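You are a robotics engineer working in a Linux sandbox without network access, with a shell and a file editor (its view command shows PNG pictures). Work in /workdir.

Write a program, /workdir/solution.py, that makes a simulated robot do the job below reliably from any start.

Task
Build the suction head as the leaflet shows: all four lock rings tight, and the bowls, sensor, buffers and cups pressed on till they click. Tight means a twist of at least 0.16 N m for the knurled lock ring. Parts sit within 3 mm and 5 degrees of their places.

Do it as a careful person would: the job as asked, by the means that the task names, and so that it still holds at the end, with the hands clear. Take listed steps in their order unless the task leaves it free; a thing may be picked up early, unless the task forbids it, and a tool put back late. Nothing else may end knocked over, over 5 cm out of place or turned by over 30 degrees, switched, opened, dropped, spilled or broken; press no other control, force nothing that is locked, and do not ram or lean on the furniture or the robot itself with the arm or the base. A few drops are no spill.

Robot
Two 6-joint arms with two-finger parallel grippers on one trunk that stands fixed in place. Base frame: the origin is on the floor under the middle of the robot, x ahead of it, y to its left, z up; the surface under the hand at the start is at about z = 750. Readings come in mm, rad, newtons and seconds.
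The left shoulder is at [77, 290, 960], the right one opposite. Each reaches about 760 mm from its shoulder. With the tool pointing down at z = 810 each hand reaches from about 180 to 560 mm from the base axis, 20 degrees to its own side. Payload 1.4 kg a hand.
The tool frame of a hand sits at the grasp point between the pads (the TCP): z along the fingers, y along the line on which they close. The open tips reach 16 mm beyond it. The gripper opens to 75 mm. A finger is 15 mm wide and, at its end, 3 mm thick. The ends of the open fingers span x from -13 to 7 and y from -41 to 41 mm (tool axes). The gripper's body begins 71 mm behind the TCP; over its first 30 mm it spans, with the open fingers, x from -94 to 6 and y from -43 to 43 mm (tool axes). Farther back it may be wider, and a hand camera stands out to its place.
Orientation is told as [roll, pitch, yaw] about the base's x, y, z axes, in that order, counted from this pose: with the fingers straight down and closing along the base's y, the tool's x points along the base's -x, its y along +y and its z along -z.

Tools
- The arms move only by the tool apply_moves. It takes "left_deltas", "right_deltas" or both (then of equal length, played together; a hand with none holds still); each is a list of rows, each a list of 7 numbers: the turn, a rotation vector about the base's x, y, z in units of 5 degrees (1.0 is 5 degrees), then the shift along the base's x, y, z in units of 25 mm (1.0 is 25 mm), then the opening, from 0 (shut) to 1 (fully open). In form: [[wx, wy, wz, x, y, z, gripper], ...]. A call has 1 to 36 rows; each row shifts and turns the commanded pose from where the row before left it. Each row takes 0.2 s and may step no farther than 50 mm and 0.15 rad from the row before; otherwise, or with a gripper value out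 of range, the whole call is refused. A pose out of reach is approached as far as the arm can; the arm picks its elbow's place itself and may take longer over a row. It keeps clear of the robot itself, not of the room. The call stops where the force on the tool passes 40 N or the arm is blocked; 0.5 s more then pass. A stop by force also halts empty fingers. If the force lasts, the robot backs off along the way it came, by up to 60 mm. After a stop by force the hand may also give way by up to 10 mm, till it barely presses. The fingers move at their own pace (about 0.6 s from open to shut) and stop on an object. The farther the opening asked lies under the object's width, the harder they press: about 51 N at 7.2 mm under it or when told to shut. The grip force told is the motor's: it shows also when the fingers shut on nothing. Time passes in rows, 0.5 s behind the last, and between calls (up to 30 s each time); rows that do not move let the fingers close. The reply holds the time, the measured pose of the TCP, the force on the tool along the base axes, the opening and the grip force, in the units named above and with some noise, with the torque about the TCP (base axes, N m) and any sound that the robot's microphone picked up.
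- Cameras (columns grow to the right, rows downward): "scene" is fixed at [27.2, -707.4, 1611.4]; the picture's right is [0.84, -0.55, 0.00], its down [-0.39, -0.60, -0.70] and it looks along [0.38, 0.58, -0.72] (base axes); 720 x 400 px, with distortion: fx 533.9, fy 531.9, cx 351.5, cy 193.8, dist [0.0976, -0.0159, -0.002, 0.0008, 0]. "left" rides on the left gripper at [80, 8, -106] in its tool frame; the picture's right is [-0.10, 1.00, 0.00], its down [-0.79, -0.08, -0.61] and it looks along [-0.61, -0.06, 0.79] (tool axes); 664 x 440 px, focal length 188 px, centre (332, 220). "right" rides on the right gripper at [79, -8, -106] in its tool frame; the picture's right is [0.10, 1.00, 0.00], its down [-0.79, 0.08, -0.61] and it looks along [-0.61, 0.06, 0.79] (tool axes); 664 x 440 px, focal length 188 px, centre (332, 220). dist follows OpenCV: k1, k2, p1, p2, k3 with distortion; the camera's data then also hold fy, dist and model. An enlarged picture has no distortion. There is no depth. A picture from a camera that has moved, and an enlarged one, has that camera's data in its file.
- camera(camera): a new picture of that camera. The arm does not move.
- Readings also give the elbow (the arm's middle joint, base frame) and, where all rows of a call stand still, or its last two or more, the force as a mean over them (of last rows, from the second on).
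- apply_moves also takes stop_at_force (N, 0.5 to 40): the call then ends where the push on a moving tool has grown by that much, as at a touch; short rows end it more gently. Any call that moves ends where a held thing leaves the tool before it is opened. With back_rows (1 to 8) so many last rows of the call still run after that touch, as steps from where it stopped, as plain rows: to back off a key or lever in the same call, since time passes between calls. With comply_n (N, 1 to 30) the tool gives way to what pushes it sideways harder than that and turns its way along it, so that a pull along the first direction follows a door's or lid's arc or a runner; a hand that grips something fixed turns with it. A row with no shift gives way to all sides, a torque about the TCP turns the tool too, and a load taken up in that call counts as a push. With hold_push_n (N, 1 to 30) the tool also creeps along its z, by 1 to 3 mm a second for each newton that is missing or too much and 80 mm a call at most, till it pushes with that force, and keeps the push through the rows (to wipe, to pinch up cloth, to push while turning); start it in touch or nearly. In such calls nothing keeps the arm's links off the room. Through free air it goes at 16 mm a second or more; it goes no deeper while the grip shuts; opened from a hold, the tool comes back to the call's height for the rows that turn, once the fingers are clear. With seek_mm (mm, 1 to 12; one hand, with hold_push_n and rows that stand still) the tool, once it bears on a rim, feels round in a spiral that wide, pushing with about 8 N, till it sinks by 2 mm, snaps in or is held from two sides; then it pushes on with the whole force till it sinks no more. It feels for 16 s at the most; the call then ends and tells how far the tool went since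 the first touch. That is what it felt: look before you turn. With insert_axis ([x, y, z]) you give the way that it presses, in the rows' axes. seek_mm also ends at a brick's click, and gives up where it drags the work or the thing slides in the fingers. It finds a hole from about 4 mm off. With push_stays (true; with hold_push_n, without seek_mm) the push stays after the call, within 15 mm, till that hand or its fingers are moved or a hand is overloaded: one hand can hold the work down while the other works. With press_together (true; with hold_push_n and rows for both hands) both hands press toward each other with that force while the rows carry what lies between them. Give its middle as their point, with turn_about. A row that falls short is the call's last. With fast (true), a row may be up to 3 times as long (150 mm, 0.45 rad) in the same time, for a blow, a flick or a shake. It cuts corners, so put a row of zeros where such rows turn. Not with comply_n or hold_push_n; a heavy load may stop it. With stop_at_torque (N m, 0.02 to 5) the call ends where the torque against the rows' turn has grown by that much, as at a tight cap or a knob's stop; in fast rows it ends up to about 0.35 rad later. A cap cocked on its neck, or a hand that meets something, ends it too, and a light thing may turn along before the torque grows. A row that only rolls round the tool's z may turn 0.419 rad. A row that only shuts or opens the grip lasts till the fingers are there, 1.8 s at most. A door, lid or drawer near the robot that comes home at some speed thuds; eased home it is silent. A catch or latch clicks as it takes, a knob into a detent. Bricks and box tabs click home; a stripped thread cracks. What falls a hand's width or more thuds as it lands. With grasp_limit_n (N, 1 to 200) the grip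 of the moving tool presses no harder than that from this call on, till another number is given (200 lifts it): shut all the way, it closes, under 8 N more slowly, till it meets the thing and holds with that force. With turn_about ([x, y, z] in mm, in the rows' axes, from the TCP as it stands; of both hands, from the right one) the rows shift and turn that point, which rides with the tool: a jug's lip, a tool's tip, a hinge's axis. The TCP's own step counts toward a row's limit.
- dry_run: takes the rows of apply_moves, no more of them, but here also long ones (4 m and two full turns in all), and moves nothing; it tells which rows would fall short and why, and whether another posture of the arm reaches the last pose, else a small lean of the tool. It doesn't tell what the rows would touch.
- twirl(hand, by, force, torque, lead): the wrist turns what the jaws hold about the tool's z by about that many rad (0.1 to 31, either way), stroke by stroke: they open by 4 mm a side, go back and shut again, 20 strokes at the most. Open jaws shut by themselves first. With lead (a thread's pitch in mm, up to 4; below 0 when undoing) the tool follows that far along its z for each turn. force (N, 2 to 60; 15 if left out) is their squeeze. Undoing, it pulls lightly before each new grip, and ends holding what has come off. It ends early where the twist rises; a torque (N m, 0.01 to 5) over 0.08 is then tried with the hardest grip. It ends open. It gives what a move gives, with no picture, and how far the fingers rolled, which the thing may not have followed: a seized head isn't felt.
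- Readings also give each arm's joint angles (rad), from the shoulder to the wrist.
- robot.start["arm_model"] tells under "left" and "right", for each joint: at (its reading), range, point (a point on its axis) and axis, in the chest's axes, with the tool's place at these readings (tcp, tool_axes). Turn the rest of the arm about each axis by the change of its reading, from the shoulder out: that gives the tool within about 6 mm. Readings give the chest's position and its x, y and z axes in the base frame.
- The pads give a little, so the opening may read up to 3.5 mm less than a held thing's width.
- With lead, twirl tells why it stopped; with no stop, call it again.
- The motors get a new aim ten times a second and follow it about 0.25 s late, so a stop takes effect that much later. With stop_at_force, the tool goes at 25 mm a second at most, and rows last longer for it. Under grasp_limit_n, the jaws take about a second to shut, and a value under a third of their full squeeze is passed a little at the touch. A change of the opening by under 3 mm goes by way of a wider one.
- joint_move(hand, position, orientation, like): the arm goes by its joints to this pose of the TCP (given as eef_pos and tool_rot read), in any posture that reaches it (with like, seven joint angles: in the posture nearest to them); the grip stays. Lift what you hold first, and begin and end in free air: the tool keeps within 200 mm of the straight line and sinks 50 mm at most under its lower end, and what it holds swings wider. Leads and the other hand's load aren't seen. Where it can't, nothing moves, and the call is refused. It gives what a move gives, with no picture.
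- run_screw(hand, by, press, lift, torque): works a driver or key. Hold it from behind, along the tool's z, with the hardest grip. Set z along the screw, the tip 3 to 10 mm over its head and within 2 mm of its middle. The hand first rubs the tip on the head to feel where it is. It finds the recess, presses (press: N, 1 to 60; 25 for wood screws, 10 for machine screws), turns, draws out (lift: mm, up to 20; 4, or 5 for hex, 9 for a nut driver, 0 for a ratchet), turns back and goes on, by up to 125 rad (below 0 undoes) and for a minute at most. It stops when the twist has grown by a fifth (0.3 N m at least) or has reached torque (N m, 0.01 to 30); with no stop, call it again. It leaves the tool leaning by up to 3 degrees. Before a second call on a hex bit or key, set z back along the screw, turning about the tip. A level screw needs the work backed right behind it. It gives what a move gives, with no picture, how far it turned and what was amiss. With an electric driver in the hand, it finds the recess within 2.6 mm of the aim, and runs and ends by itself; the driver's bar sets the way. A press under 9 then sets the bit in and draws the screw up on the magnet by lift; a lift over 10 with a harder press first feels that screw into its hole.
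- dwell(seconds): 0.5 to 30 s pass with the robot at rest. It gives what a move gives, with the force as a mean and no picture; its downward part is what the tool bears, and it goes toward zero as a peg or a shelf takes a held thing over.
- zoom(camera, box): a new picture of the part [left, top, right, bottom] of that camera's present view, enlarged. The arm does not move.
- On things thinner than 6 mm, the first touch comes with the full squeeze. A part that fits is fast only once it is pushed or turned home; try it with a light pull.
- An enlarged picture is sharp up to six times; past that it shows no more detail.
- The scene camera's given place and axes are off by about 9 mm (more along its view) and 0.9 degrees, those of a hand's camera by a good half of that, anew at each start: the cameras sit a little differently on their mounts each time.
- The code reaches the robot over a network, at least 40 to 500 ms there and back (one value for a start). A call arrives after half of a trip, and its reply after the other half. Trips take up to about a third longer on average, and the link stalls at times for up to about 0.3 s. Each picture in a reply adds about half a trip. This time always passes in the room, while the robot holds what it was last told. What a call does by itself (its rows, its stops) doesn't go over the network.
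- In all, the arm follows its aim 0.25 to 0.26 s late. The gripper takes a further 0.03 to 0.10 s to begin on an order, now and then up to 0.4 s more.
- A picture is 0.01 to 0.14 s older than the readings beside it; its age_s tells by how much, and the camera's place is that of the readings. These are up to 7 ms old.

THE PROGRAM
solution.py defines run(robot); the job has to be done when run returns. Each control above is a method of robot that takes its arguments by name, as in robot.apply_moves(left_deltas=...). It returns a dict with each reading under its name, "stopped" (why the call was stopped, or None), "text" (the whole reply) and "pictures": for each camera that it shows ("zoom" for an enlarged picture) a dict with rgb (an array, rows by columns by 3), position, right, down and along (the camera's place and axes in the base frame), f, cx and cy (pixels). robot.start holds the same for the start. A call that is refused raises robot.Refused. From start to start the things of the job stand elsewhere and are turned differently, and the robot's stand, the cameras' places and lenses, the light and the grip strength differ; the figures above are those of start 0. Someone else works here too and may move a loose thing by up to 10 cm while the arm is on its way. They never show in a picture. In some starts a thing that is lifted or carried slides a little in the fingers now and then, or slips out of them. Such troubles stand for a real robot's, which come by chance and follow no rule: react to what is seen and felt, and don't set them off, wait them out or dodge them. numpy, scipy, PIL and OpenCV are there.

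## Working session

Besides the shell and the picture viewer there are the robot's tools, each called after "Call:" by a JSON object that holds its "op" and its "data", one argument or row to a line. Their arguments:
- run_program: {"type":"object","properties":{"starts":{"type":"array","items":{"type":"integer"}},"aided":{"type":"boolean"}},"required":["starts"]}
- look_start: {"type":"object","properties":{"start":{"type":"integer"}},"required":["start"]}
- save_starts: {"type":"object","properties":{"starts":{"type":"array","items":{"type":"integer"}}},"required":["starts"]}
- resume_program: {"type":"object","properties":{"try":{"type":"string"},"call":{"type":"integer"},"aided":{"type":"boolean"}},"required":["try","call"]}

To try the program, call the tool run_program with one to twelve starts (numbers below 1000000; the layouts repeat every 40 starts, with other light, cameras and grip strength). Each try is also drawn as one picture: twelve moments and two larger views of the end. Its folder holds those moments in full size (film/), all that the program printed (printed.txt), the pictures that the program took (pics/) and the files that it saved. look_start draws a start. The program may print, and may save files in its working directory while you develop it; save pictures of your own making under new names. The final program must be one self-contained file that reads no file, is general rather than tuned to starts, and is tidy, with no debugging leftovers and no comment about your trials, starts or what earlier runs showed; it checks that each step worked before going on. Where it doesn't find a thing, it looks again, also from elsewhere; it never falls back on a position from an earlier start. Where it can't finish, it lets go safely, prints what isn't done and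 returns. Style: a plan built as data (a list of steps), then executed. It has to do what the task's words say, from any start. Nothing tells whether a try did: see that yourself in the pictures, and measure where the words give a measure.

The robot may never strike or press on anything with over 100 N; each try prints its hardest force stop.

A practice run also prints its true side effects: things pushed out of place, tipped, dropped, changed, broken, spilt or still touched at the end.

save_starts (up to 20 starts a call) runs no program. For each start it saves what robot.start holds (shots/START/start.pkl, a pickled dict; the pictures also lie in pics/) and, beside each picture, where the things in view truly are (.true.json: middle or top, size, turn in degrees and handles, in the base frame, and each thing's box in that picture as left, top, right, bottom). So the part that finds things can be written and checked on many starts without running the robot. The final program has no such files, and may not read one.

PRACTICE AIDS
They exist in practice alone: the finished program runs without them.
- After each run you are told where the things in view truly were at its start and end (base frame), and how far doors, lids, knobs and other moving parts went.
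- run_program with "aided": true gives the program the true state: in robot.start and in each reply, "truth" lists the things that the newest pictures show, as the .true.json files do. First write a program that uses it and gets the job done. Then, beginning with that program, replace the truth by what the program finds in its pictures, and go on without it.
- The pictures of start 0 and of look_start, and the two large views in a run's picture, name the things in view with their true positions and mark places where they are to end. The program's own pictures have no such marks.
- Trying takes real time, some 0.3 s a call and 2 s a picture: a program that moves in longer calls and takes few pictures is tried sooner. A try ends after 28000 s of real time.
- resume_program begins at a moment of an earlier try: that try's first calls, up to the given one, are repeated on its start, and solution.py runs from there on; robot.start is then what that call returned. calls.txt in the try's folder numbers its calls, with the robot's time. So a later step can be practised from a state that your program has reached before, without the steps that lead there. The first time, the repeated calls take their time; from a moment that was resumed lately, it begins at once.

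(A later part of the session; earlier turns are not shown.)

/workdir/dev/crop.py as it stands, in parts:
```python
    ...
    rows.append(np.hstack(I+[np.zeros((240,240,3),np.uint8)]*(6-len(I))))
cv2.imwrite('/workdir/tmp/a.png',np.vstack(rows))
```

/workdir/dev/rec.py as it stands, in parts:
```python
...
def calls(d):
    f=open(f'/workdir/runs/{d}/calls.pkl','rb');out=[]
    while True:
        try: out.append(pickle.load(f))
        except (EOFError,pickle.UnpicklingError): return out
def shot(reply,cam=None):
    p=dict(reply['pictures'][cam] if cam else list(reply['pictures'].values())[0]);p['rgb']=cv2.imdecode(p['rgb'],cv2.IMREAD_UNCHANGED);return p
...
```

```bash
cd /workdir/dev && cat txt.py && python txt.py 023_start0 408 420 | cut -c1-420
```

```text
"""txt.py run first last: what the replies say beyond the readings"""
from rec import *
import sys,re
C=calls(sys.argv[1])
for n,(name,a,r) in enumerate(C):
    if int(sys.argv[2])<=n<=int(sys.argv[3]) and 't' in r:
        h='left' if 'left_deltas' in a or a.get('hand')=='left' else 'right'
        extra=[l for l in r['text'].splitlines() if not re.match(r'(t|\w+ joints allow[^:]*|left_\w[\w ]*|right_\w[\w ]*|chest \w+):', l)]
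        print(n,name[:5],len(a.get(h+'_deltas',[])),{k:v for k,v in a.items() if k in('hold_push_n','seek_mm','stop_at_torque')},r['t'],np.array(r[h+'_eef_pos']),np.array(r[h+'_force']),np.array(r[h+'_ft_torque']),r[h+'_gripper_width'],' | '.join(extra))
409 apply 1 {} 617.4 [318.9  55.6 810.7] [-1.5  0.1  1.9] [-0.06  0.09  0.03] 40.2 
410 apply 5 {} 619.0 [317.4  55.1 796.2] [ 0.4 -1.   1.1] [-0.08  0.08  0.05] 40.2 
411 apply 5 {} 620.7 [317.3  57.3 798.8] [ 1.  -0.4  1.3] [-0.05  0.06  0.02] 40.2 
412 apply 5 {} 622.3 [315.7  58.3 797.3] [0.5 0.1 2.8] [-0.03  0.02  0.03] 40.2 
413 apply 4 {} 623.7 [315.5  57.7 778.9] [ 0.1 -0.5  1.2] [-0.02  0.05 -0.05] 40.2 
415 apply 1 {} 625.0 [315.3  57.6 778.7] [0.2 0.5 3.1] [-0.05  0.08  0.04] 25.0 
416 apply 6 {} 626.8 [319.1  60.8 816.9] [ 2.7  2.5 -3.5] [ 0.05 -0.07  0.03] 25.0 
417 apply 2 {} 627.8 [322.6  62.9 856.7] [-1.3 -2.4 -2.2] [ 0.08 -0.04  0.04] 0.0 
419 apply 1 {} 628.8 [322.8  62.3 856.3] [ 1.7 -0.5  0.1] [-0.01 -0.02  0.02] 0.0 heard: thud | stopped in row 1 (right hand): the held thing left the tool; the commanded pose is now the measured one
420 apply 2 {} 629.8 [322.5  61.2 852.4] [1.2 2.1 1. ] [-0.03 -0.03 -0.01] 0.0 
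```

```bash
cd /workdir && cat dev/rec.py dev/full.py dev/build.py; ls runs/023_start0 | head -30; ls runs/023_start0/pics | wc -l
```

```text
"""reading recorded runs"""
from lib import *
import pickle
from x import tile
np.set_printoptions(precision=2,suppress=True,linewidth=200)
def calls(d):
    f=open(f'/workdir/runs/{d}/calls.pkl','rb');out=[]
    while True:
        try: out.append(pickle.load(f))
        except (EOFError,pickle.UnpicklingError): return out
def shot(reply,cam=None):
    p=dict(reply['pictures'][cam] if cam else list(reply['pictures'].values())[0]);p['rgb']=cv2.imdecode(p['rgb'],cv2.IMREAD_UNCHANGED);return p
def fitlog(d):
    f=open(f'/workdir/runs/{d}/fits.pkl','rb');out=[]
    while True:
        try: out.append(pickle.load(f))
        except EOFError: return out
def views(d,tag=None,only=None):
    C=calls(d);out=[]
    import os
    base=restore(d,'0')[0].arms[0].calibration.base if os.path.exists(f'/workdir/runs/{d}/ck_0.pkl') else None
    for r in pickle.load(open(f'/workdir/runs/{d}/views.pkl','rb')):
        if only is not None and r['n'] not in only: continue
        if tag and not any(t in r['tag'] for t in ([tag] if isinstance(tag,str) else tag)): continue
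        v=View(shot(C[r['n']][2]),r['pose']);v.__dict__.update({k:x for k,x in r.items() if k!='pose'});v.truth=C[r['n']][2].get('truth')
        for side in (-1,1): v.hide(finger_corners(v.width,side),3,v.mount)
        v.hide(HAND_CORNERS,3,v.mount)
        if base is not None: v.hide_box(ROBOT_DECK+[[-4],[4]],base)
        v.bare=v.hidden.copy()
        out.append(v)
    return out
def dots(im,uv,col=(0,255,0),k=1,r=1.0):
    for u in uv:
        if abs(u).max()<2000: cv2.circle(im,tuple(np.round((u*k+(k-1)/2)*8).astype(int).tolist()),int(8*r),col,-1,cv2.LINE_AA,3)
    return im
def overlay(w,k=2):
    return dots(cv2.resize(w.rgb,None,fx=k,fy=k,interpolation=cv2.INTER_CUBIC),w.project(fixture_outline(w.eye,True)[0]),k=k)
class _U(pickle.Unpickler):
    def persistent_load(s, i): return None
    def find_class(s, m, n):
        import lib
        return getattr(lib,n) if 'run_path' in m else super().find_class(m, n)
def restore(run,name): return _U(open(f'/workdir/runs/{run}/ck_{name}.pkl','rb')).load()[1]

RESUME = None
SKIP = ()
LIMIT = 12
def main(robot):
    if RESUME:
        bench, first = restore(*RESUME)
        for arm in bench.arms: arm.take(robot.start) if arm.hand + '_eef_pos' in robot.start else 0
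    else:
        bench, first = Bench(robot), 0; bench.survey()
    end = 'done'
    for k in range(first, len(PLAN)):
        if k in SKIP: continue
        checkpoint((bench, k), str(k)); print('STEP', k, PLAN[k], 't', bench.working.reply['t'])
        if not carry_out(robot, bench, PLAN[k]):
            end = 'FAILED at %d %s' % (k, PLAN[k]); break
    finish(robot, bench)
    import resource
    return end + ', troubles %d, not in %d, slid %d, MB %d' % (*(open('dev.txt').read().count(w) for w in ('TROUBLE', 'NOT IN', 'SLID')), resource.getrusage(0).ru_maxrss / 1000)
"""build.py [tail.py]: join the sources into solution.py; with a tail, a development run"""
import sys,glob,re
src=''.join(open(f).read() for f in sorted(glob.glob('/workdir/src/[a-z]_*.py')))
open('/workdir/dev/lib.py','w').write(src+'\ndef dev_view(*a): pass\ndef dev_part(*a): pass\n')
if len(sys.argv)>1:
    out=src+open('/workdir/dev/devlog.py').read()+open(sys.argv[1]).read()
else:
    out=''.join(l for l in src.splitlines(True) if not l.rstrip().endswith('# DEV')).rstrip()+'\n'
open('/workdir/solution.py','w').write(out)
calls.pkl
calls.txt
ck_0.pkl
ck_1.pkl
ck_10.pkl
ck_2.pkl
ck_3.pkl
ck_4.pkl
ck_5.pkl
ck_6.pkl
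ck_7.pkl
ck_8.pkl
ck_9.pkl
dev.txt
film
film.png
fits
fits.pkl
pics
printed.txt
solution.py
views.pkl
514
```

```bash
cd /workdir/dev && python txt.py 023_start0 236 246 | cut -c1-300; echo; python txt.py 023_start0 757 767 | cut -c1-300; echo; for r in /workdir/runs/023_*; do echo $r; grep -B0 -A1 -E '^(slip|press|tighten|clearing)' $r/dev.txt | grep -v '^--' | paste - - | cut -c1-200; done
```

```text
237 apply 4 {} 339.2 [546.5  10.3 817.4] [-1.6  0.5 -1.9] [-0.04 -0.04  0.01] 40.1 
238 apply 5 {} 340.8 [550.5   9.8 808.2] [-0.8  0.6  1.7] [-0.02  0.05 -0.03] 40.1 
239 apply 5 {} 342.4 [549.8   9.1 805.9] [ 2.  -0.2  1.5] [-0.03  0.01 -0.04] 40.1 
240 apply 2 {} 343.5 [549.9   9.5 795.9] [ 5.7 -2.2 -0.4] [ 0.    0.09 -0.04] 40.1 
242 apply 1 {} 344.7 [549.    9.8 794. ] [-2.1  1.5  1. ] [ 0.    0.04 -0.04] 24.8 
243 apply 6 {} 346.5 [546.7  11.  823.5] [-1.2  0.4 -3.3] [-0.02 -0.07 -0.02] 25.7 
244 apply 2 {} 347.7 [549.9  11.3 850.9] [ 0.6 -0.4  1.3] [0.06 0.12 0.01] 0.2 stopped in row 2 (left hand): the held thing left the tool; the commanded pose is now the measured one
245 apply 1 {} 348.5 [549.7  11.1 850.9] [ 1.1 -0.3  1.2] [0.   0.07 0.02] 0.2 
246 apply 2 {} 349.5 [548.7  10.  850.6] [ 4.2 -1.2  2.2] [0.02 0.05 0.  ] 0.2 

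757 apply 5 {} 1258.9 [456.1 278.6 790.3] [0.8 0.2 1.7] [ 0.04  0.1  -0.02] 40.0 
758 apply 5 {} 1260.6 [455.  278.6 787.7] [-0.3 -0.8  2.1] [0.06 0.05 0.02] 40.0 
759 apply 3 {} 1261.8 [451.4 278.  775.2] [-4.  -1.1  1.2] [-0.01  0.02  0.06] 40.0 
761 apply 1 {} 1263.1 [452.1 278.  775.4] [-2.2 -0.7  0.7] [ 0.02 -0.04 -0.03] 24.1 
762 apply 6 {} 1264.9 [451.5 277.4 809.6] [-0.9 -0.4 -4.1] [-0.05 -0.06 -0.02] 24.1 
763 apply 2 {} 1265.9 [449.3 278.  849.1] [ 0.6 -1.4 -2.3] [-0.03 -0.09  0.05] 25.1 
765 apply 16 {} 1267.1 [451.2 277.7 850.1] [3. 1. 1.] [-0.02  0.03  0.02] 0.0 stopped in row 1 (left hand): the held thing left the tool; the commanded pose is now the measured one
766 apply 1 {} 1267.9 [451.1 277.7 850.1] [2.5 1.2 0.6] [ 0.01  0.01 -0.03] 0.0 
767 apply 2 {} 1268.9 [451.  277.7 850.1] [2.9 0.5 0.8] [ 0.02  0.   -0.02] 0.0 

/workdir/runs/023_start0
slip on the spring at (38.0, -95.0): the spring is gone from its place	TROUBLE 98
slip on the ring at (38.0, 95.0): the ring is not between the fingers	TROUBLE 217
slip on the ring at (38.0, 95.0): the arm was stopped in row 2 (left hand): the held thing left the tool; the commanded pose is now the measured one	TROUBLE 244
slip on the ring at (38.0, -95.0): the ring has slipped from the fingers	TROUBLE 418
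slip on the ring at (38.0, -95.0): the ring is gone from its place	TROUBLE 438
slip on the ring at (38.0, -95.0): the ring is not between the fingers	TROUBLE 480
slip on the ring at (38.0, -95.0): the fingers do not get around the ring	TROUBLE 513
slip on the ring at (-38.0, 95.0): the fingers do not get around the ring	TROUBLE 668
slip on the ring at (-38.0, 95.0): the fingers did not shut on the ring	TROUBLE 699
slip on the ring at (-38.0, 95.0): no way to grip the ring	TROUBLE 719
slip on the ring at (-38.0, 95.0): no way to grip the ring	TROUBLE 732
slip on the ring at (-38.0, 95.0): the arm was stopped in row 1 (left hand): the held thing left the tool; the commanded pose is now the measured one	TROUBLE 765
slip on the ring at (-38.0, -95.0): no way to grip the ring	TROUBLE 899
/workdir/runs/023_start10
/workdir/runs/023_start11
/workdir/runs/023_start13
slip on the ring at (38.0, -95.0): the ring is not between the fingers	TROUBLE 327
slip on the ring at (-38.0, -95.0): the ring is gone from its place	TROUBLE 526
/workdir/runs/023_start15
slip on the ring at (-38.0, -95.0): the ring is not between the fingers	TROUBLE 442
slip on the ring at (-38.0, -95.0): the ring is not seen at one place	TROUBLE 481
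/workdir/runs/023_start18
slip on the ring at (-38.0, 95.0): the ring is gone from its place	TROUBLE 457
/workdir/runs/023_start19
/workdir/runs/023_start3
slip on the spring at (-38.0, -95.0): the spring is not between the fingers	TROUBLE 156
slip on the spring at (-38.0, -95.0): the spring is gone from its place	TROUBLE 166
/workdir/runs/023_start5
/workdir/runs/023_start6
/workdir/runs/023_start7
/workdir/runs/023_start9
```

```bash
cd /workdir && cat src/g_bench.py src/h_grasp.py
```

```text
# ---------------------------------------------------------------- the bench

class Bench:
    """Both arms, and what is known of the room."""

    STATIONS = [(-185, 65), (20, 65), (20, 195), (-185, 195), (-185, 325), (20, 325), (20, 445), (-185, 445)]

    def __init__(self, robot):
        mat = find_mat(robot.start["pictures"].values())
        self.arms = [Arm(robot, hand, mat) for hand in ("left", "right")]
        self.leaflet = leaflet_solid()
        self.parts, self.refuted = [], []
        self.working = None
        for arm in self.arms:
            arm.find_fingers()
            self.look(arm)

    def solids(self, without=None):
        return fixture_solids() + [self.leaflet] + [part.solid for part in self.parts if part is not without]

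    def airspace(self, arm):
        """What a travelling arm keeps clear of: also all the room that a loose part may stand in."""
        return self.solids(arm.held) + [Solid.box([[-1000, -1000, -500], [1000, 1000, 48]])]

    def park(self, arm):
        swing = turn(arm.side * 70 * DEG * Z)
        place = arm.chain.points[0] * [1, 1, 0] + swing @ [240, 0, 1000]
        arm.travel(arm.chain.solve(pose_of(swing @ TOOL_DOWN, place)), self.airspace(arm))

    def travel(self, arm, goal):
        """Move an arm through the air, with the other one out of its way."""
        if self.working is not arm:
            self.park(self.arms[arm is self.arms[0]])
            self.working = arm
        arm.travel(goal, self.airspace(arm))

    # ---- looking

    def look(self, arm, points=None, margin=0.0):
        """A picture whose pose is fitted to the fixture, if that shows in it."""
        view = arm.picture(points, margin)
        arm.hide_hand(view)
        view.hide_box(ROBOT_DECK + [[-5], [5]], arm.calibration.stand)
        view.bare = view.hidden.copy()
        if arm.held:
            arm.held.pose = arm.pose @ arm.hold
        for part in self.parts:
            part.hide_in([view])
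        view.located = arm.calibration.locate(view, arm.reading, arm.sides)
        view.uncover(view.bare)
        dev_view(arm, view)  # DEV
        return view

    def viewpoint(self, arm, target, distance, leans=(15, 25, 35, 45, 55, 65), swings=(0, 25, -25), room=28):
        """A posture from which the arm's camera sees a target, with this room past the robot's deck, or None.
        The leans are from the vertical, the swings from the way to the arm's foot."""
        toward = np.arctan2(*(arm.foot - target)[1::-1])
        for lean in leans:
            for swing in swings:
                eye = target + distance * (np.cos(lean * DEG) * Z + np.sin(lean * DEG) * level(toward + swing * DEG))
                options = arm.postures_to_see(eye, target)[:6]
                if len(options) and not arm.behind_deck(target, eye, room):
                    options = options[arm.clearance(options, self.airspace(arm)) > 12]
                    if len(options) and arm.route(options[0], self.airspace(arm)):
                        return options[0]
        return None

    def aim(self, target, distances, arm=None, **ways):
        """Point a camera at a target: this arm's if it can, else the nearest arm's that can.
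        Gives that arm, or None."""
        arms = sorted(self.arms, key=lambda each: np.linalg.norm(each.foot - target)
                      - 120 * (each is self.working) - 1000 * (each is arm))
        for options in (ways, {"leans": range(5, 70, 10), "swings": np.arange(12) * 30, "room": 0}):
            for distance in distances:
                for each in arms:
                    found = self.viewpoint(each, target, distance, **options)
                    if found is not None:
                        self.travel(each, found)
                        return each
        return None

    def overviews(self, sights, **ways):
        """Whole and enlarged views of the ground around places; sights pairs each with an arm and a swing."""
        wholes, tiles = [], []
        for target, arm, swing in sights:
            arm = self.aim(target, (270, 350, 450), arm, swings=swing + np.array([0, 25, -25]), **ways)
            if arm:
                wholes.append(self.look(arm))
                across = wholes[-1].pose[:3, 0] * 200, wholes[-1].pose[:3, 1] * 125
                tiles.append(self.look(arm, [target + side * way for side in (-1, 1) for way in across]))
        return wholes, tiles

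    def survey(self, swing=0, margin=0):
        """Look over the whole bench for the leaflet and the parts."""
        wholes, tiles = self.overviews([(np.array([x, y * arm.side, 0.0]) * (1 + margin / 400), arm, swing)
                                        for arm in self.arms for x, y in self.STATIONS])
        if not self.parts:
            self.leaflet = leaflet_solid(wholes)
        wholes.clear()
        self.take_stock(tiles, AREA + [[0, -margin], [margin, margin]], 0, margin > 100)

    def look_around(self, place):
        """See anew what lies around a place."""
        centre = np.clip(place * [1, 1, 0], [*AREA[0] + 40, 0], [*AREA[1] - 40, 0])
        tiles = self.overviews([(centre, None, swing) for swing in (70, 0, -70)], leans=(30, 20, 40, 50))[1]
        self.take_stock(tiles, np.maximum(centre[:2] + [[-156], [156]], [AREA[0, 0], -np.inf]), 1)

    def take_stock(self, views, area, strays, eager=False):
        """Forget the loose parts that the views show to be gone, and find those that are missing,
        and so many more of each kind, which may have come from elsewhere."""
        for part in self.loose():
            seen = views_of(views, part.middle)
            if len(seen) > 1 and (area[0] < part.middle[:2]).all() and (part.middle[:2] < area[1]).all():
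                self.unmask(part, seen)
                if part.shape.search(seen, part.pose, (0.7, 0), rounds=2)[1] < SURE:
                    self.parts.remove(part)
                for view in seen:
                    view.uncover(view.bare)
        wanted = {kind: max(count - sum(part.kind == kind for part in self.parts), 0) + strays * bool(self.loose(kind))
                  for kind, count in COUNTS.items()}
        found = find_parts(views, wanted, self.parts, self.refuted, self.leaflet, area, eager)
        for part in found: print('  found', part.kind, part.middle, part.axis, part.plain)  # DEV
        self.parts += found

    def forget(self, part):
        """Drop a part that is not where it was thought to be."""
        self.parts.remove(part)
        self.refuted.append(part)

    def part_at(self, kind, site):
        """The part of this kind that stands at a site, or None."""
        return next((part for part in self.parts if part.kind == kind and part.axis[2] > 0.95
                     and np.hypot(*(part.pose[:2, 3] - site)) < 6), None)

    def loose(self, kind=None):
        return [part for part in self.parts if not part.fitted and kind in (None, part.kind)]

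    def unmask(self, part, views):
        """Hide in the views all that stands in front of a part, and nothing else."""
        for view in views:
            view.uncover(view.bare)
            if Solid.box(LABEL).distance(part.middle[None])[0] < 50 and part.axis[2] < 0.98:
                view.hide(Solid.box(LABEL).corners, 1)
            depth = np.linalg.norm(part.middle - view.eye)
            for other in self.parts:
                if other is not part and np.linalg.norm(other.middle - view.eye) < depth and not (
                        other.fitted and np.hypot(*(other.middle - part.middle)[:2]) < 5):
                    other.hide_in([view])

    def confirm(self, arm, part, margin):
        """Refine a loose part's pose by a close view.  Tells if it is still there, unless the deck hides it."""
        view = self.look(arm, part.middle, margin)
        if arm.behind_deck(part.hull, view.eye, 6).mean() > 0.4:
            return True
        self.unmask(part, [view])
        shape, tilt = part.shape, 0.015 * (part.axis[2] < 0.999) + 1e-4
        near, score = shape.search([view], part.pose, (1.3, 0), rounds=3)
        pose, share = shape.fit([view], near, np.diag([0.9, 0.9, 0.4, tilt, tilt, tilt]) ** 2, part.pose)
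        print('  confirm', part.kind, round(score, 2), round(share, 2), pose[:3, 3], 'moved', pose[:3, 3] - part.pose[:3, 3])  # DEV
        dev_part([view], shape, pose, 'confirm')  # DEV
        part.plain = score > SURE and np.linalg.norm(pose[:3, 3] - part.pose[:3, 3]) < 4
        if part.plain:
            part.pose = pose if tilt > 0.01 else pose_of(place=pose[:3, 3])
        return part.plain

    def inspect(self, part):
        """Look at a loose part from two sides to see how it lies."""
        views, arm, shape = [], None, part.shape
        for side in (1, -1):
            swings = side * np.array([50, 70, 30, 100, 130, 10])
            arm = self.aim(part.middle, (180, 240, 330, 450), arm, leans=(35, 25, 45, 15, 55), swings=swings)
            if not arm:
                raise Trouble(f"no camera can be pointed at the {part.kind}")
            self.look(arm)
            views.append(self.look(arm, part.middle, 34 + 0.55 * shape.length))
        self.unmask(part, views)
        pose, score = shape.search(views, shape.placed(part.middle, Z), (5.0, 0), True)
        bands = [*np.array_split(all_axes(240), 8), *np.array_split(shape.lying_axes(48), 2)]
        rough = sorted((best_guess(views, shape, part.middle, band, 9) for band in bands), key=lambda guess: -guess[1])
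        leaning, better = max((shape.search(views, guess, (1.8, 7 * DEG), True, 6)
                               for guess, _ in rough[:3] + [(part.pose, 0)]), key=lambda guess: guess[1])
        print('  inspect', part.kind, round(score, 2), round(better, 2), leaning[:3, 2])  # DEV
        tilt = 1e-4
        if better > score + 0.04 and (leaning[2, 2] < 0.98 or not on_open_mat(part.middle)):
            pose, score, tilt = leaning, better, 0.05
        pose = shape.fit(views, pose, np.diag([3, 3, 0.4 + 12 * tilt, tilt, tilt, tilt]) ** 2)[0]
        dev_part(views, shape, pose, 'inspect')  # DEV
        if score < SURE:
            self.forget(part)
            raise Trouble(f"the {part.kind} is gone from its place", part.middle)
        part.pose, part.plain = pose if tilt > 0.01 else pose_of(place=pose[:3, 3]), True

    def height_of(self, arm, part, highest):
        """How high over the plate an upright part's foot is seen at its site; None if it is not seen there."""
        view, shape = self.look(arm, part.hull, 22), part.shape
        self.unmask(part, [view])
        lifts = np.arange(-4, highest + PLATE_Z - part.pose[2, 3] + 4, 0.5)
        shifts = np.array([(x, y, z) for x in (-0.6, 0, 0.6) for y in (-0.6, 0, 0.6) for z in lifts])
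        scores = shape.score([view], (part.middle + shifts)[None], Z[None])[0]
        best = np.argmax(scores - 0.04 * (np.abs(shifts[:, 2]) > 2))
        pose, share = shape.fit([view], shifted(part.pose, shifts[best]),
                                np.diag([0.3, 0.3, 5, 0.002, 0.002, 0.002]) ** 2, part.pose)
        print('  height', part.kind, round(scores[best], 2), round(share, 2), pose[:3, 3] - PLATE_Z * Z)  # DEV
        dev_part([view], shape, pose, 'height')  # DEV
        return pose[2, 3] - PLATE_Z if scores[best] > SURE else None
# ---------------------------------------------------------------- planning grips

GRIPS = {"spring": (14.5, (16, 13, 20)), "ring": (26, (10, 12)), "filter": (20, (14, 18)), "bowl": (33, (24, 18)),
         "sensor": (18, (42, 32, 50)), "buffer": (18, (36, 28, 44)), "cup": (40, (33, 35))}
PADS = np.array([(0, 0, 10), (3, 0, 13), (-3, 0, 13)])


def hold_at(tilt, height, pad=PADS[0]):
    """A part's pose in the tool frame when its axis crosses this point of the pads at this height,
    with the hand tilted from that axis toward its camera's side."""
    rotation = turn(-tilt * DEG * Y) @ TOOL_DOWN
    return inverse(pose_of(rotation, height * Z - rotation @ pad))


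@cache
def holds_of(kind):
    """All the ways to hold a part, and what each of them costs."""
    ways = [(hold_at(tilt, height, pad), abs(tilt - 10) / 50 + 0.3 * rank + 0.8 * (order > 0))
            for tilt in range(-170, 181, 10)
            for rank, height in enumerate(GRIPS[kind][1]) for order, pad in enumerate(PADS)]
    return tuple(np.array(column) for column in zip(*ways))


def posture_costs(arm, tools, rise, opening, solids, slack=0.0, picking=False):
    """What it costs the arm to have its tool at each of these poses and to lift it by rise.
    With a slack of 1, the margins that a plan keeps are used up.  Poses that have failed cost more."""
    costs = np.full(tools.shape[:-2], np.inf)
    way = arm.way_up(tools) if picking else Z
    low, high = (arm.calibration.rough_joints(shifted(tools, lift * way)) for lift in (4, rise))
    ease = np.minimum(arm.ease(low), arm.ease(high))
    able = (ease > 0.03 - 0.08 * slack) & (tools[..., 2, 2] < -0.25 + 0.1 * slack)
    if able.any():
        near = [solid for solid in solids if solid.distance(tools[able][:1, :3, 3])[0] < 330]
        gaps = arm.clearance(low[able], near, opening, 14.0)
        free = gaps > 5.5 - 3.5 * slack
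        for joints in (high, (2 * low + high) / 3):
            gaps[free] = np.minimum(gaps[free], arm.clearance(joints[able][free], [], opening, 14.0))
        costs[able] = np.where(gaps > 5.5 - 3.5 * slack, 4 * ramp(gaps, 12, 2) + 2.3 * ramp(ease[able], 0.35, -0.05)
                               + 0.2 * np.abs(low[able][:, 5]), np.inf)
    eyes = tools[..., :3, :3] @ arm.calibration.mount[:3, 3] + tools[..., :3, 3]
    costs += sum(1.5 * arm.behind_deck(tools[..., :3, 3] - 15 * Z, eyes + lift * way, 6) for lift in (0, 50))
    for pose in arm.spoilt:
        costs += 3 * ((np.linalg.norm(tools[..., :3, 3] - pose[:3, 3], axis=-1) < 25)
                      & ((tools[..., :3, :3] * pose[:3, :3]).sum((-1, -2)) > 1 + 2 * np.cos(35 * DEG)))
    return costs


def spun(pose, count):
    """A part's pose in so many clockwise turns about its axis."""
    turns = turn(np.arange(count)[:, None] * -2 * np.pi / count * Z)
    return pose_of(frame_toward(pose[:3, 2], Z + 1e-3 * X) @ turns, pose[:3, 3])


class Stop:
    """A pose at which a part may be taken or left, with each arm's best tool pose for each hold."""

    def __init__(self, bench, part, pose, rise=60, room=7, slack=0.0, picking=False):
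        self.pose, self.rise, self.opening = pose, rise, GRIPS[part.kind][0] + 2 * room
        tools = spun(pose, 24) @ inverse(holds_of(part.kind)[0])[:, None]
        costs = np.array([posture_costs(arm, tools, rise, self.opening, bench.solids(part), slack, picking)
                          for arm in bench.arms])
        self.costs, self.tools = costs.min(2), tools[np.arange(len(tools)), costs.argmin(2)]


@dataclass
class Move:
    """One carry of a part by one arm."""
    cost: float
    arm: Arm
    hold: np.ndarray
    start: Stop
    tool: np.ndarray
    end: Stop


def best_move(bench, kind, starts, end):
    holds, costs = holds_of(kind)
    totals = np.array([start.costs + end.costs + costs for start in starts])
    totals += np.array([[0.4 * (arm is not bench.working)] for arm in bench.arms])
    first, arm, hold = np.unravel_index(np.argmin(totals), totals.shape)
    return Move(totals.min(), bench.arms[arm], holds[hold], starts[first], starts[first].tools[arm, hold], end)


def free_spots(bench, part, toward):
    """Places on the open mat with room around them, those on the way to a point first."""
    spots = np.array([(x, y, 0) for x in range(-170, 61, 38) for y in range(-370, 371, 37)], float)
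    room = clearance(bench.solids(part)[2:], (spots + 8 * Z)[:, None], [0], 60.0)
    spots = spots[(room > part.shape.radius + 20) & [on_open_mat(spot, part.shape.radius + 14) for spot in spots]]
    detours = np.linalg.norm(spots - part.middle, axis=1) ** 2 + np.linalg.norm(spots - toward, axis=1) ** 2
    kept = []
    for spot in spots[np.argsort(detours)]:
        if all(np.linalg.norm(spot - other) > 60 for other in kept):
            kept.append(spot)
    return kept


def plan_move(bench, part, goal):
    """The next carry that brings a part toward the goal: there at once, or by way of
    a spot on the mat where it is stood up or, if it cannot be, laid down another way."""
    shape = part.shape
    poses = [part.pose]
    if part.kind in ("spring", "filter") and part.axis[2] < 0.9:
        poses.append(shape.placed(part.middle, -part.axis))
    starts = [Stop(bench, part, pose, picking=True) for pose in poses]
    if min(start.costs.min() for start in starts) == np.inf:
        starts = [Stop(bench, part, pose, 40, 4.5, 1.0, True) for pose in poses]
    direct = best_move(bench, part.kind, starts, goal)
    if direct.cost < np.inf:
        return direct
    onward, routes = [(goal, 0)], []
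    for spot in free_spots(bench, part, goal.pose[:3, 3]):
        stand = Stop(bench, part, pose_of(place=spot), room=5)
        rest, first = (best_move(bench, part.kind, *ends) for ends in (([stand], goal), (starts, stand)))
        onward.append((stand, rest.cost + 5))
        routes += [(first.cost + rest.cost, first)] if first.cost + rest.cost < np.inf else []
        if len(routes) >= 4:
            break
    for spot in [] if routes else free_spots(bench, part, part.middle)[:8]:
        axes = shape.lying_axes(8)
        for centre, axis in zip(shape.resting(np.tile(spot, (8, 1, 1)), axes)[:, 0], axes):
            bed = Stop(bench, part, shape.placed(centre, axis), room=5)
            first = best_move(bench, part.kind, starts, bed)
            rest = min(best_move(bench, part.kind, [bed], stop).cost + further for stop, further in onward)
            routes += [(first.cost + rest, first)] if first.cost + rest < np.inf else []
        if len(routes) >= 4:
            break
    if not routes:
        raise Trouble(f"no way to grip the {part.kind}", part.middle)
    return min(routes, key=lambda route: route[0])[1]
```

```bash
cd /workdir/dev && cat x.py | head -30; cat > sh.py <<'E'
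"""sh.py run n,n,..: the raw pictures of these calls"""
from rec import *
import sys
C=calls(sys.argv[1])
ims=[]
for n in map(int,sys.argv[2].split(',')):
    im=shot(C[n][2])['rgb'].copy(); cv2.putText(im,str(n),(5,25),0,0.8,(255,255,0),2); ims.append(cv2.resize(im,(664,440)))
while len(ims)%2: ims.append(ims[0]*0)
cv2.imwrite('/workdir/tmp/a.png',np.vstack([np.hstack(ims[i:i+2]) for i in range(0,len(ims),2)])[...,::-1])
E
python sh.py 023_start0 241,414,418,760,764,802; python - <<'E'
from rec import *
for run in ['023_start0','023_start3','023_start5','023_start9']:
    C=calls(run)
    g=[(r['left_grasp_force'],r['right_grasp_force']) for n,a,r in C if 'left_grasp_force' in r]
    print(run,np.max(g,0))
E
```

```text
"""development helpers"""
import numpy as np, pickle, time, os, cv2
from scipy.spatial.transform import Rotation as Rot
R0=np.diag([-1.,1,-1])
def rv(v): return Rot.from_rotvec(v).as_matrix()
def vr(R): return Rot.from_matrix(R).as_rotvec()
def rpy2R(a): return Rot.from_euler('xyz',a).as_matrix()@R0
def R2rpy(R): return Rot.from_matrix(R@R0.T).as_euler('xyz')
class Log:
    def __init__(s,robot):
        s.r=robot; s.log=[('start',{},robot.start)]; s.state=dict(robot.start); s.Refused=robot.Refused; s.start=robot.start
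    def __getattr__(s,n):
        def f(**k):
            r=getattr(s.r,n)(**k); s.log.append((n,k,r)); s.state.update({a:b for a,b in r.items()}); return r
        return f
    def pose(s,h): return np.array(s.state[h+'_eef_pos']),rpy2R(s.state[h+'_tool_rot'])
    def save(s,name='log.pkl'): pickle.dump(s.log,open(name,'wb'))
def rows(dp,dr,g,n=None,v=30,w=0.12):
    dp=np.array(dp,float);dr=np.array(dr,float)
    n=n or int(max(1,np.ceil(np.linalg.norm(dp)/v),np.ceil(np.linalg.norm(dr)/w)))
    return [[*(dr/n/np.radians(5)).tolist(),*(dp/n/25).tolist(),g]]*n
J=[0,1,3,4,5,6]
class Kin:
    def __init__(s,start,h):
        m=start['arm_model'][h]; c=np.array(start['chest position']); A=np.array(start['chest axes']).T
        s.q0=np.array(m['at'])[J]; s.lim=np.array(m['range'])[J]
        s.pt=np.array(m['point'])[J]+[0,0,960.]; s.ax=np.array(m['axis'])[J]; s.ax/=np.linalg.norm(s.ax,axis=1)[:,None]
        s.p0=np.array(m['tcp'])+[0,0,960.]; u,_,v=np.linalg.svd(np.array(m['tool_axes']).T); s.R0=u@v
    def fk(s,q,jac=False):
        R=np.eye(3);t=np.zeros(3);ax=[];pt=[]
023_start0 [51.7 51.7]
023_start3 [58.7 59. ]
023_start5 [50.9 50.6]
023_start9 [53.7 53.6]Traceback (most recent call last):
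  File "/workdir/dev/sh.py", line 7, in <module>
    im=shot(C[n][2])['rgb'].copy(); cv2.putText(im,str(n),(5,25),0,0.8,(255,255,0),2); ims.append(cv2.resize(im,(664,440)))
       ~~~~^^^^^^^^^
  File "/workdir/dev/rec.py", line 12, in shot
    p=dict(reply['pictures'][cam] if cam else list(reply['pictures'].values())[0]);p['rgb']=cv2.imdecode(p['rgb'],cv2.IMREAD_UNCHANGED);return p
                                              ~~~~~~~~~~~~~~~~~~~~~~~~~~~~~~~~^^^
IndexError: list index out of range
```

View /workdir/tmp/a.png

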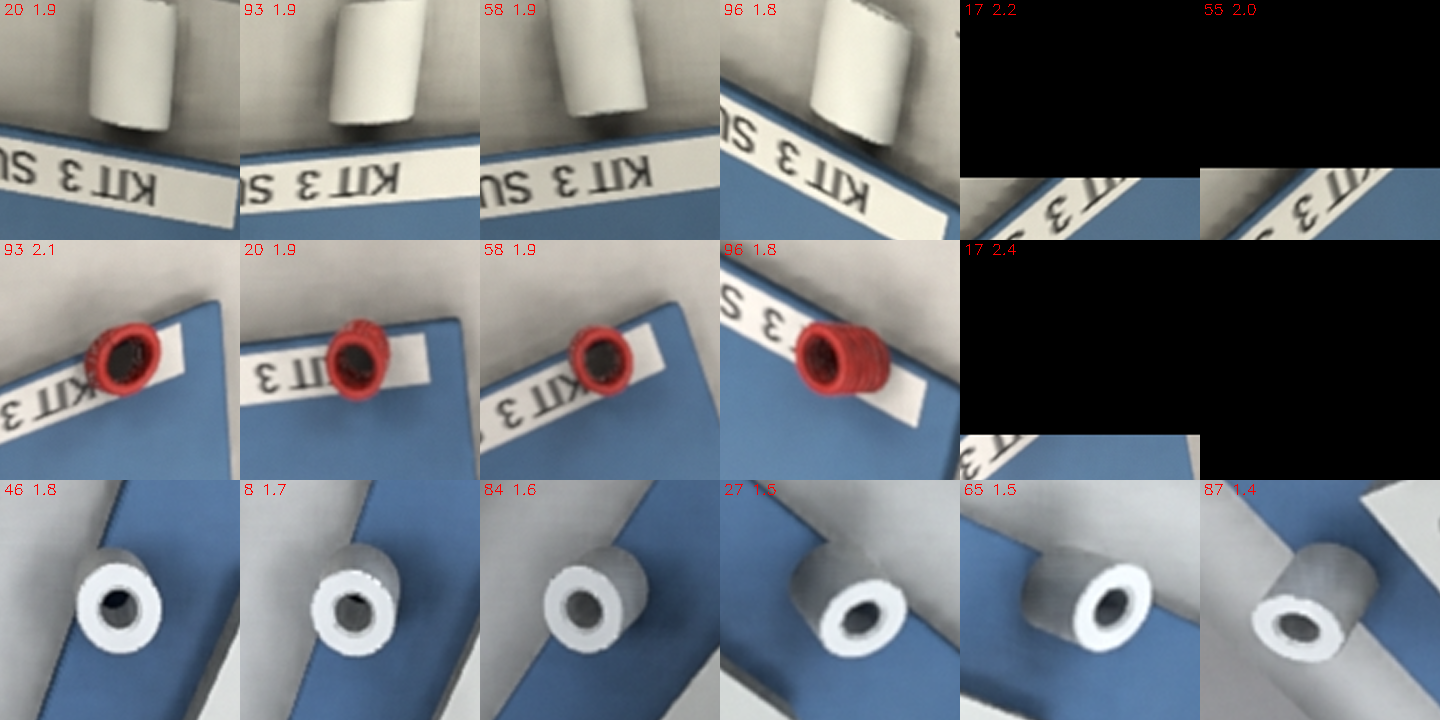

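```bash
cd /workdir/dev && sed -i 's/^for n in map(int,sys.argv\[2\].split(\x27,\x27)):/for n in [n for n in map(int,sys.argv[2].split(",")) if C[n][2].get("pictures")]:/' sh.py && python sh.py 023_start0 241,414,418,760,764,802,803,804,805 && python - <<'E'
from rec import *
C=calls('023_start0')
print([(n,C[n][0]) for n in range(780,812) if C[n][2].get('pictures')])
E
```

```text
[(780, 'camera'), (781, 'zoom'), (783, 'camera'), (784, 'zoom'), (786, 'camera'), (787, 'zoom'), (792, 'zoom'), (797, 'zoom'), (801, 'zoom'), (805, 'zoom'), (807, 'camera'), (808, 'zoom')]
```

View /workdir/tmp/a.png

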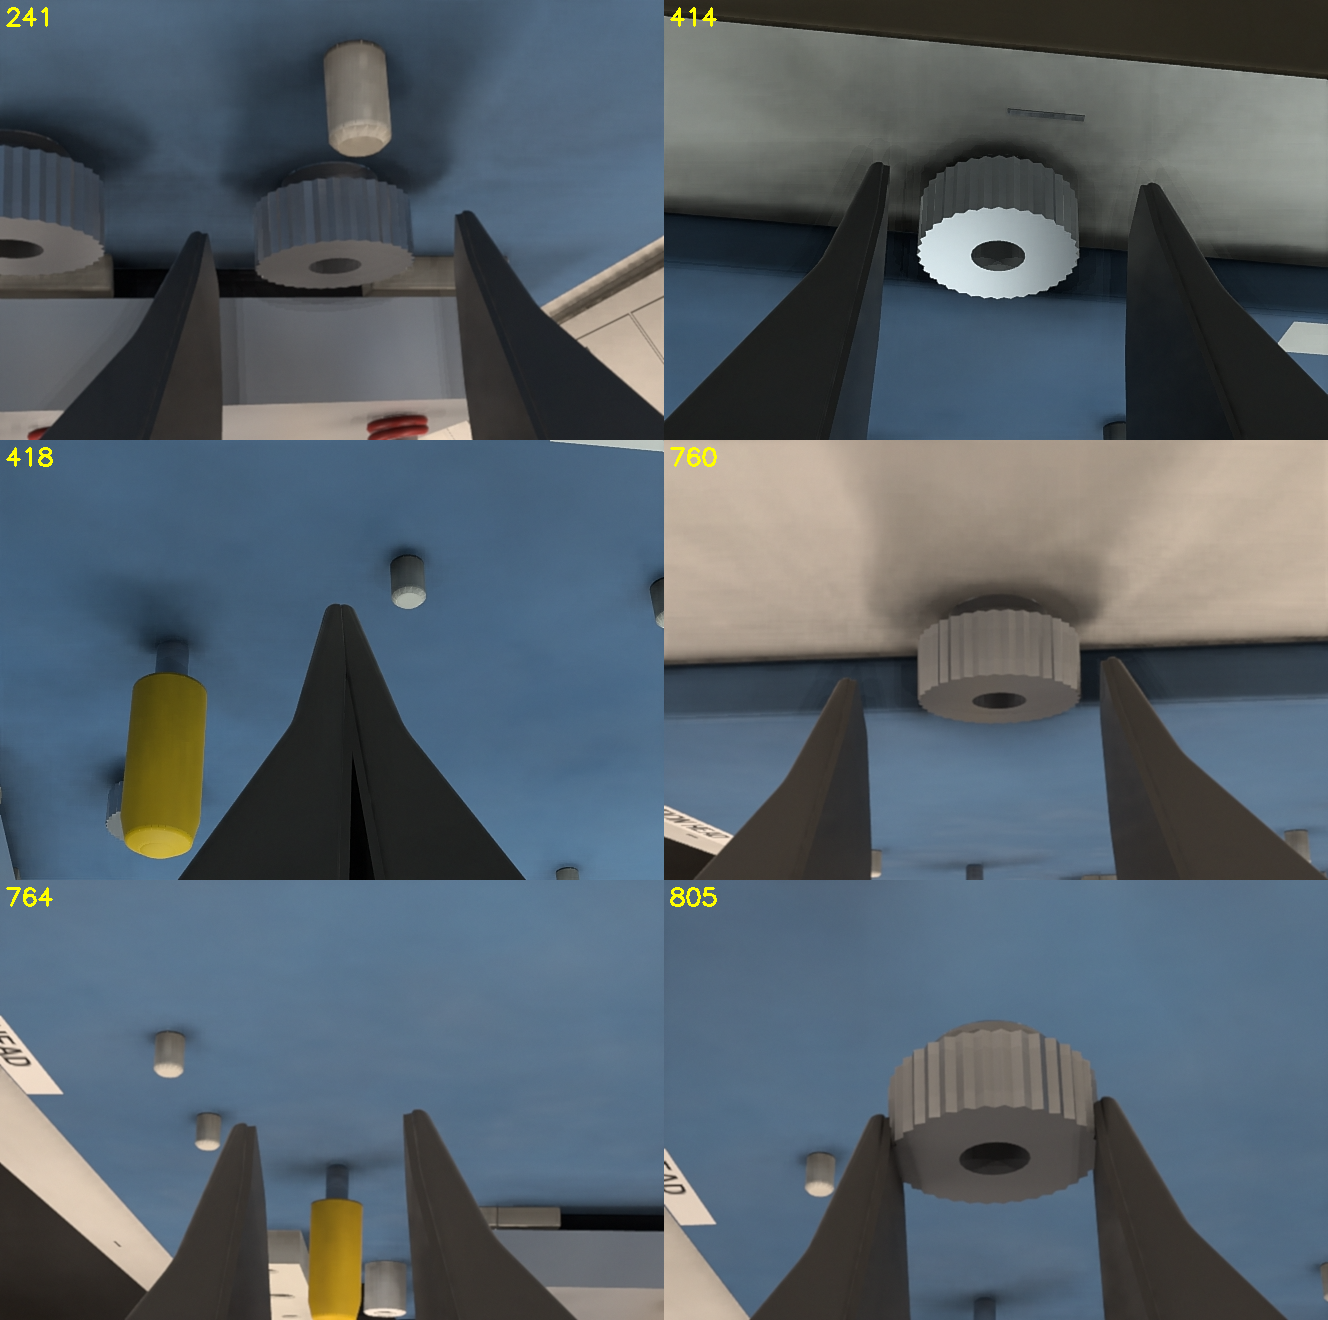

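```bash
cd /workdir/dev && python - <<'E'
from rec import *
C=calls('023_start0')
for rng,h in ((range(241,246),'left'),(range(414,420),'right'),(range(760,767),'left'),(range(801,808),'left')):
    for n in rng:
        r=C[n][2]
        if 't' in r: print(n,C[n][0],r['t'],r.get(h+'_gripper_width'),r.get(h+'_grasp_force'),r.get(h+'_eef_pos'))
    print()
E
cat ../src/a_head.py ../src/b_model.py
```

```text
242 apply_moves 344.7 24.8 51.5 [549.0, 9.8, 794.0]
243 apply_moves 346.5 25.7 0.0 [546.7, 11.0, 823.5]
244 apply_moves 347.7 0.2 39.8 [549.9, 11.3, 850.9]
245 apply_moves 348.5 0.2 39.8 [549.7, 11.1, 850.9]

415 apply_moves 625.0 25.0 50.8 [315.3, 57.6, 778.7]
416 apply_moves 626.8 25.0 51.2 [319.1, 60.8, 816.9]
417 apply_moves 627.8 0.0 36.9 [322.6, 62.9, 856.7]
419 apply_moves 628.8 0.0 36.9 [322.8, 62.3, 856.3]

761 apply_moves 1263.1 24.1 51.1 [452.1, 278.0, 775.4]
762 apply_moves 1264.9 24.1 50.6 [451.5, 277.4, 809.6]
763 apply_moves 1265.9 25.1 0.0 [449.3, 278.0, 849.1]
765 apply_moves 1267.1 0.0 39.5 [451.2, 277.7, 850.1]
766 apply_moves 1267.9 0.0 39.6 [451.1, 277.7, 850.1]

802 apply_moves 1328.2 24.3 51.6 [452.2, 282.7, 776.7]
803 apply_moves 1330.0 24.3 51.1 [452.2, 282.6, 811.6]
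804 apply_moves 1331.0 24.1 51.4 [452.3, 282.5, 850.1]
806 apply_moves 1336.1 24.1 51.1 [495.9, -58.3, 896.6]

"""Build the suction head as the leaflet shows.

All places are kept in the mat's frame: the origin lies on the mat under the
middle of the base plate, x points toward the leaflet, y to the left, z up.
Lengths are in mm, angles in rad.  Poses are 4 x 4 matrices.
"""
from dataclasses import dataclass
from functools import cache

import cv2
import numpy as np
from scipy.linalg import block_diag
from scipy.spatial.transform import Rotation

cv2.setNumThreads(1)

X, Y, Z = np.eye(3)
DEG = np.pi / 180
TOOL_DOWN = np.diag([-1.0, 1.0, -1.0])


class Trouble(Exception):
    """A step did not work and has to be tried anew; around a place, things may have moved."""

    def __init__(self, reason, place=None):
        super().__init__(reason)
        self.place = place


# ---------------------------------------------------------------- geometry

def turn(vector):
    return Rotation.from_rotvec(np.reshape(vector, (-1, 3))).as_matrix().reshape(np.shape(vector) + (3,))


def turn_vector(matrix):
    return Rotation.from_matrix(matrix).as_rotvec()


def unit(v):
    return v / np.maximum(np.linalg.norm(v, axis=-1, keepdims=True), 1e-9)


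def angle_between(a, b):
    return np.arccos(np.clip(np.sum(a * b, axis=-1), -1, 1))


def pose_of(rotation=np.eye(3), place=(0, 0, 0)):
    rotation, place = np.asarray(rotation, float), np.asarray(place, float)
    pose = np.zeros(np.broadcast_shapes(rotation.shape[:-2], place.shape[:-1]) + (4, 4))
    pose[..., :3, :3], pose[..., :3, 3], pose[..., 3, 3] = rotation, place, 1
    return pose


def inverse(pose):
    back = np.swapaxes(pose[..., :3, :3], -1, -2)
    return pose_of(back, -(back @ pose[..., :3, 3:])[..., 0])


def carry(pose, points):
    """Points (n, 3) of a frame, in the frame that holds the pose (or each of the poses)."""
    return np.asarray(points, float) @ np.swapaxes(pose[..., :3, :3], -1, -2) + (
        pose[..., None, :3, 3] if pose.ndim > 2 else pose[:3, 3])


def shifted(pose, shift):
    return pose_of(pose[..., :3, :3], pose[..., :3, 3] + shift)


def nudged(pose, step):
    """The pose shifted by step[:3] and turned about its own origin by step[3:]."""
    return pose_of(turn(step[3:]) @ pose[:3, :3], pose[:3, 3] + step[:3])


def step_between(start, end):
    return np.r_[end[:3, 3] - start[:3, 3], turn_vector(end[:3, :3] @ start[:3, :3].T)]


def frame_along(axis):
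    """A rotation whose z is the axis."""
    return frame_toward(axis, np.where(np.abs(axis[..., :1]) < 0.8, X, Y))


def frame_toward(axis, toward):
    """A rotation whose z is the axis and whose x leans to the given side."""
    side = unit(np.cross(axis, toward))
    return np.stack([np.cross(side, axis), side, np.broadcast_to(axis, side.shape)], -1)


def level(azimuth):
    """Level unit vectors at these azimuths."""
    return np.stack([np.cos(azimuth), np.sin(azimuth), np.zeros(np.shape(azimuth))], -1)


def camera_pose(shot):
    axes = np.column_stack([shot["right"], shot["down"], shot["along"]])
    return pose_of(Rotation.from_matrix(axes).as_matrix(), shot["position"])


# ---------------------------------------------------------------- the kit

MAT_HEIGHT = 762.0
TABLE_Z = -12.0
TABLE_FRONT = -246.0
PLATE_Z = 32.0
MAT = np.array([[-200.0, -400.0, TABLE_Z], [90.0, 400.0, 0.0]])
PLATE = np.array([[-60.0, -120.0, PLATE_Z - 18], [60.0, 120.0, PLATE_Z]])
BAR = np.array([[-163.0, -76.0, 0.0], [-131.0, 76.0, 14.6]])
STEMS = [(38.0, 95.0), (38.0, -95.0), (-38.0, 95.0), (-38.0, -95.0)]
STEM_HEIGHT = 56.0
SEATS = [(30.0, 31.0), (30.0, -31.0)]
SENSOR_HOLE = (-34.0, 0.0)
BUFFER_HOLES = [(-34.0, 46.0), (-34.0, -46.0)]
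BAR_HOLES = [(-147.0, 60.0), (-147.0, 0.0), (-147.0, -60.0)]
PINS = [(5.5, 363.5), (5.5, 307), (5.5, 251), (5.5, 195), (-147, 280), (-147, 220),
        (-75.5, -200), (-75.5, -276), (-75.5, -352), (14.5, -352)]
LABEL = np.array([[-202.0, 239.0, TABLE_Z], [-186.0, 392.0, 0.0]])
AREA = np.array([[-252.0, -480.0], [156.0, 528.0]])
PATCH = 24.0
SURE = 0.47
PITCH = 1.25
TWIST = 0.2
WRIST_FRICTION = 0.13
COUNTS = {"spring": 4, "ring": 4, "filter": 2, "bowl": 2, "sensor": 1, "buffer": 2, "cup": 4}
ROBOT_DECK = np.array([[-85.0, -430.0, 790.0], [162.0, 430.0, 858.0]])
SHOULDERS = [(60.0, 300.0, 850.0), (60.0, -300.0, 850.0)]
HAND_CORNERS = np.array([(x, y, z) for x in (-94, 6) for y in (-45, 45) for z in (-68, -110)])


def ground_height(points):
    """The height of the table, the mat, the bar or the plate under each point."""
    x, y = points[..., 0], points[..., 1]
    height = np.full(x.shape, TABLE_Z)
    for low, high in (MAT, BAR, PLATE):
        height[(x > low[0]) & (x < high[0]) & (y > low[1]) & (y < high[1])] = high[2]
    return height


def on_open_mat(point, margin=16):
    return not ground_height(point + margin * level(np.arange(8) * np.pi / 4)).any()


def finger_corners(opening, side):
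    """Corners of one finger's hull in the tool frame."""
    outline = [(7, 16, 3), (-9, 16, 3), (7, -10, 8), (-36, -10, 8), (7, -55, 23), (-84, -55, 23),
               (7, -71, 23), (-98, -62, 23), (-98, -71, 23)]
    return np.array([(x, side * (opening / 2 + y), z) for x, z, thick in outline for y in (0, thick)])
```

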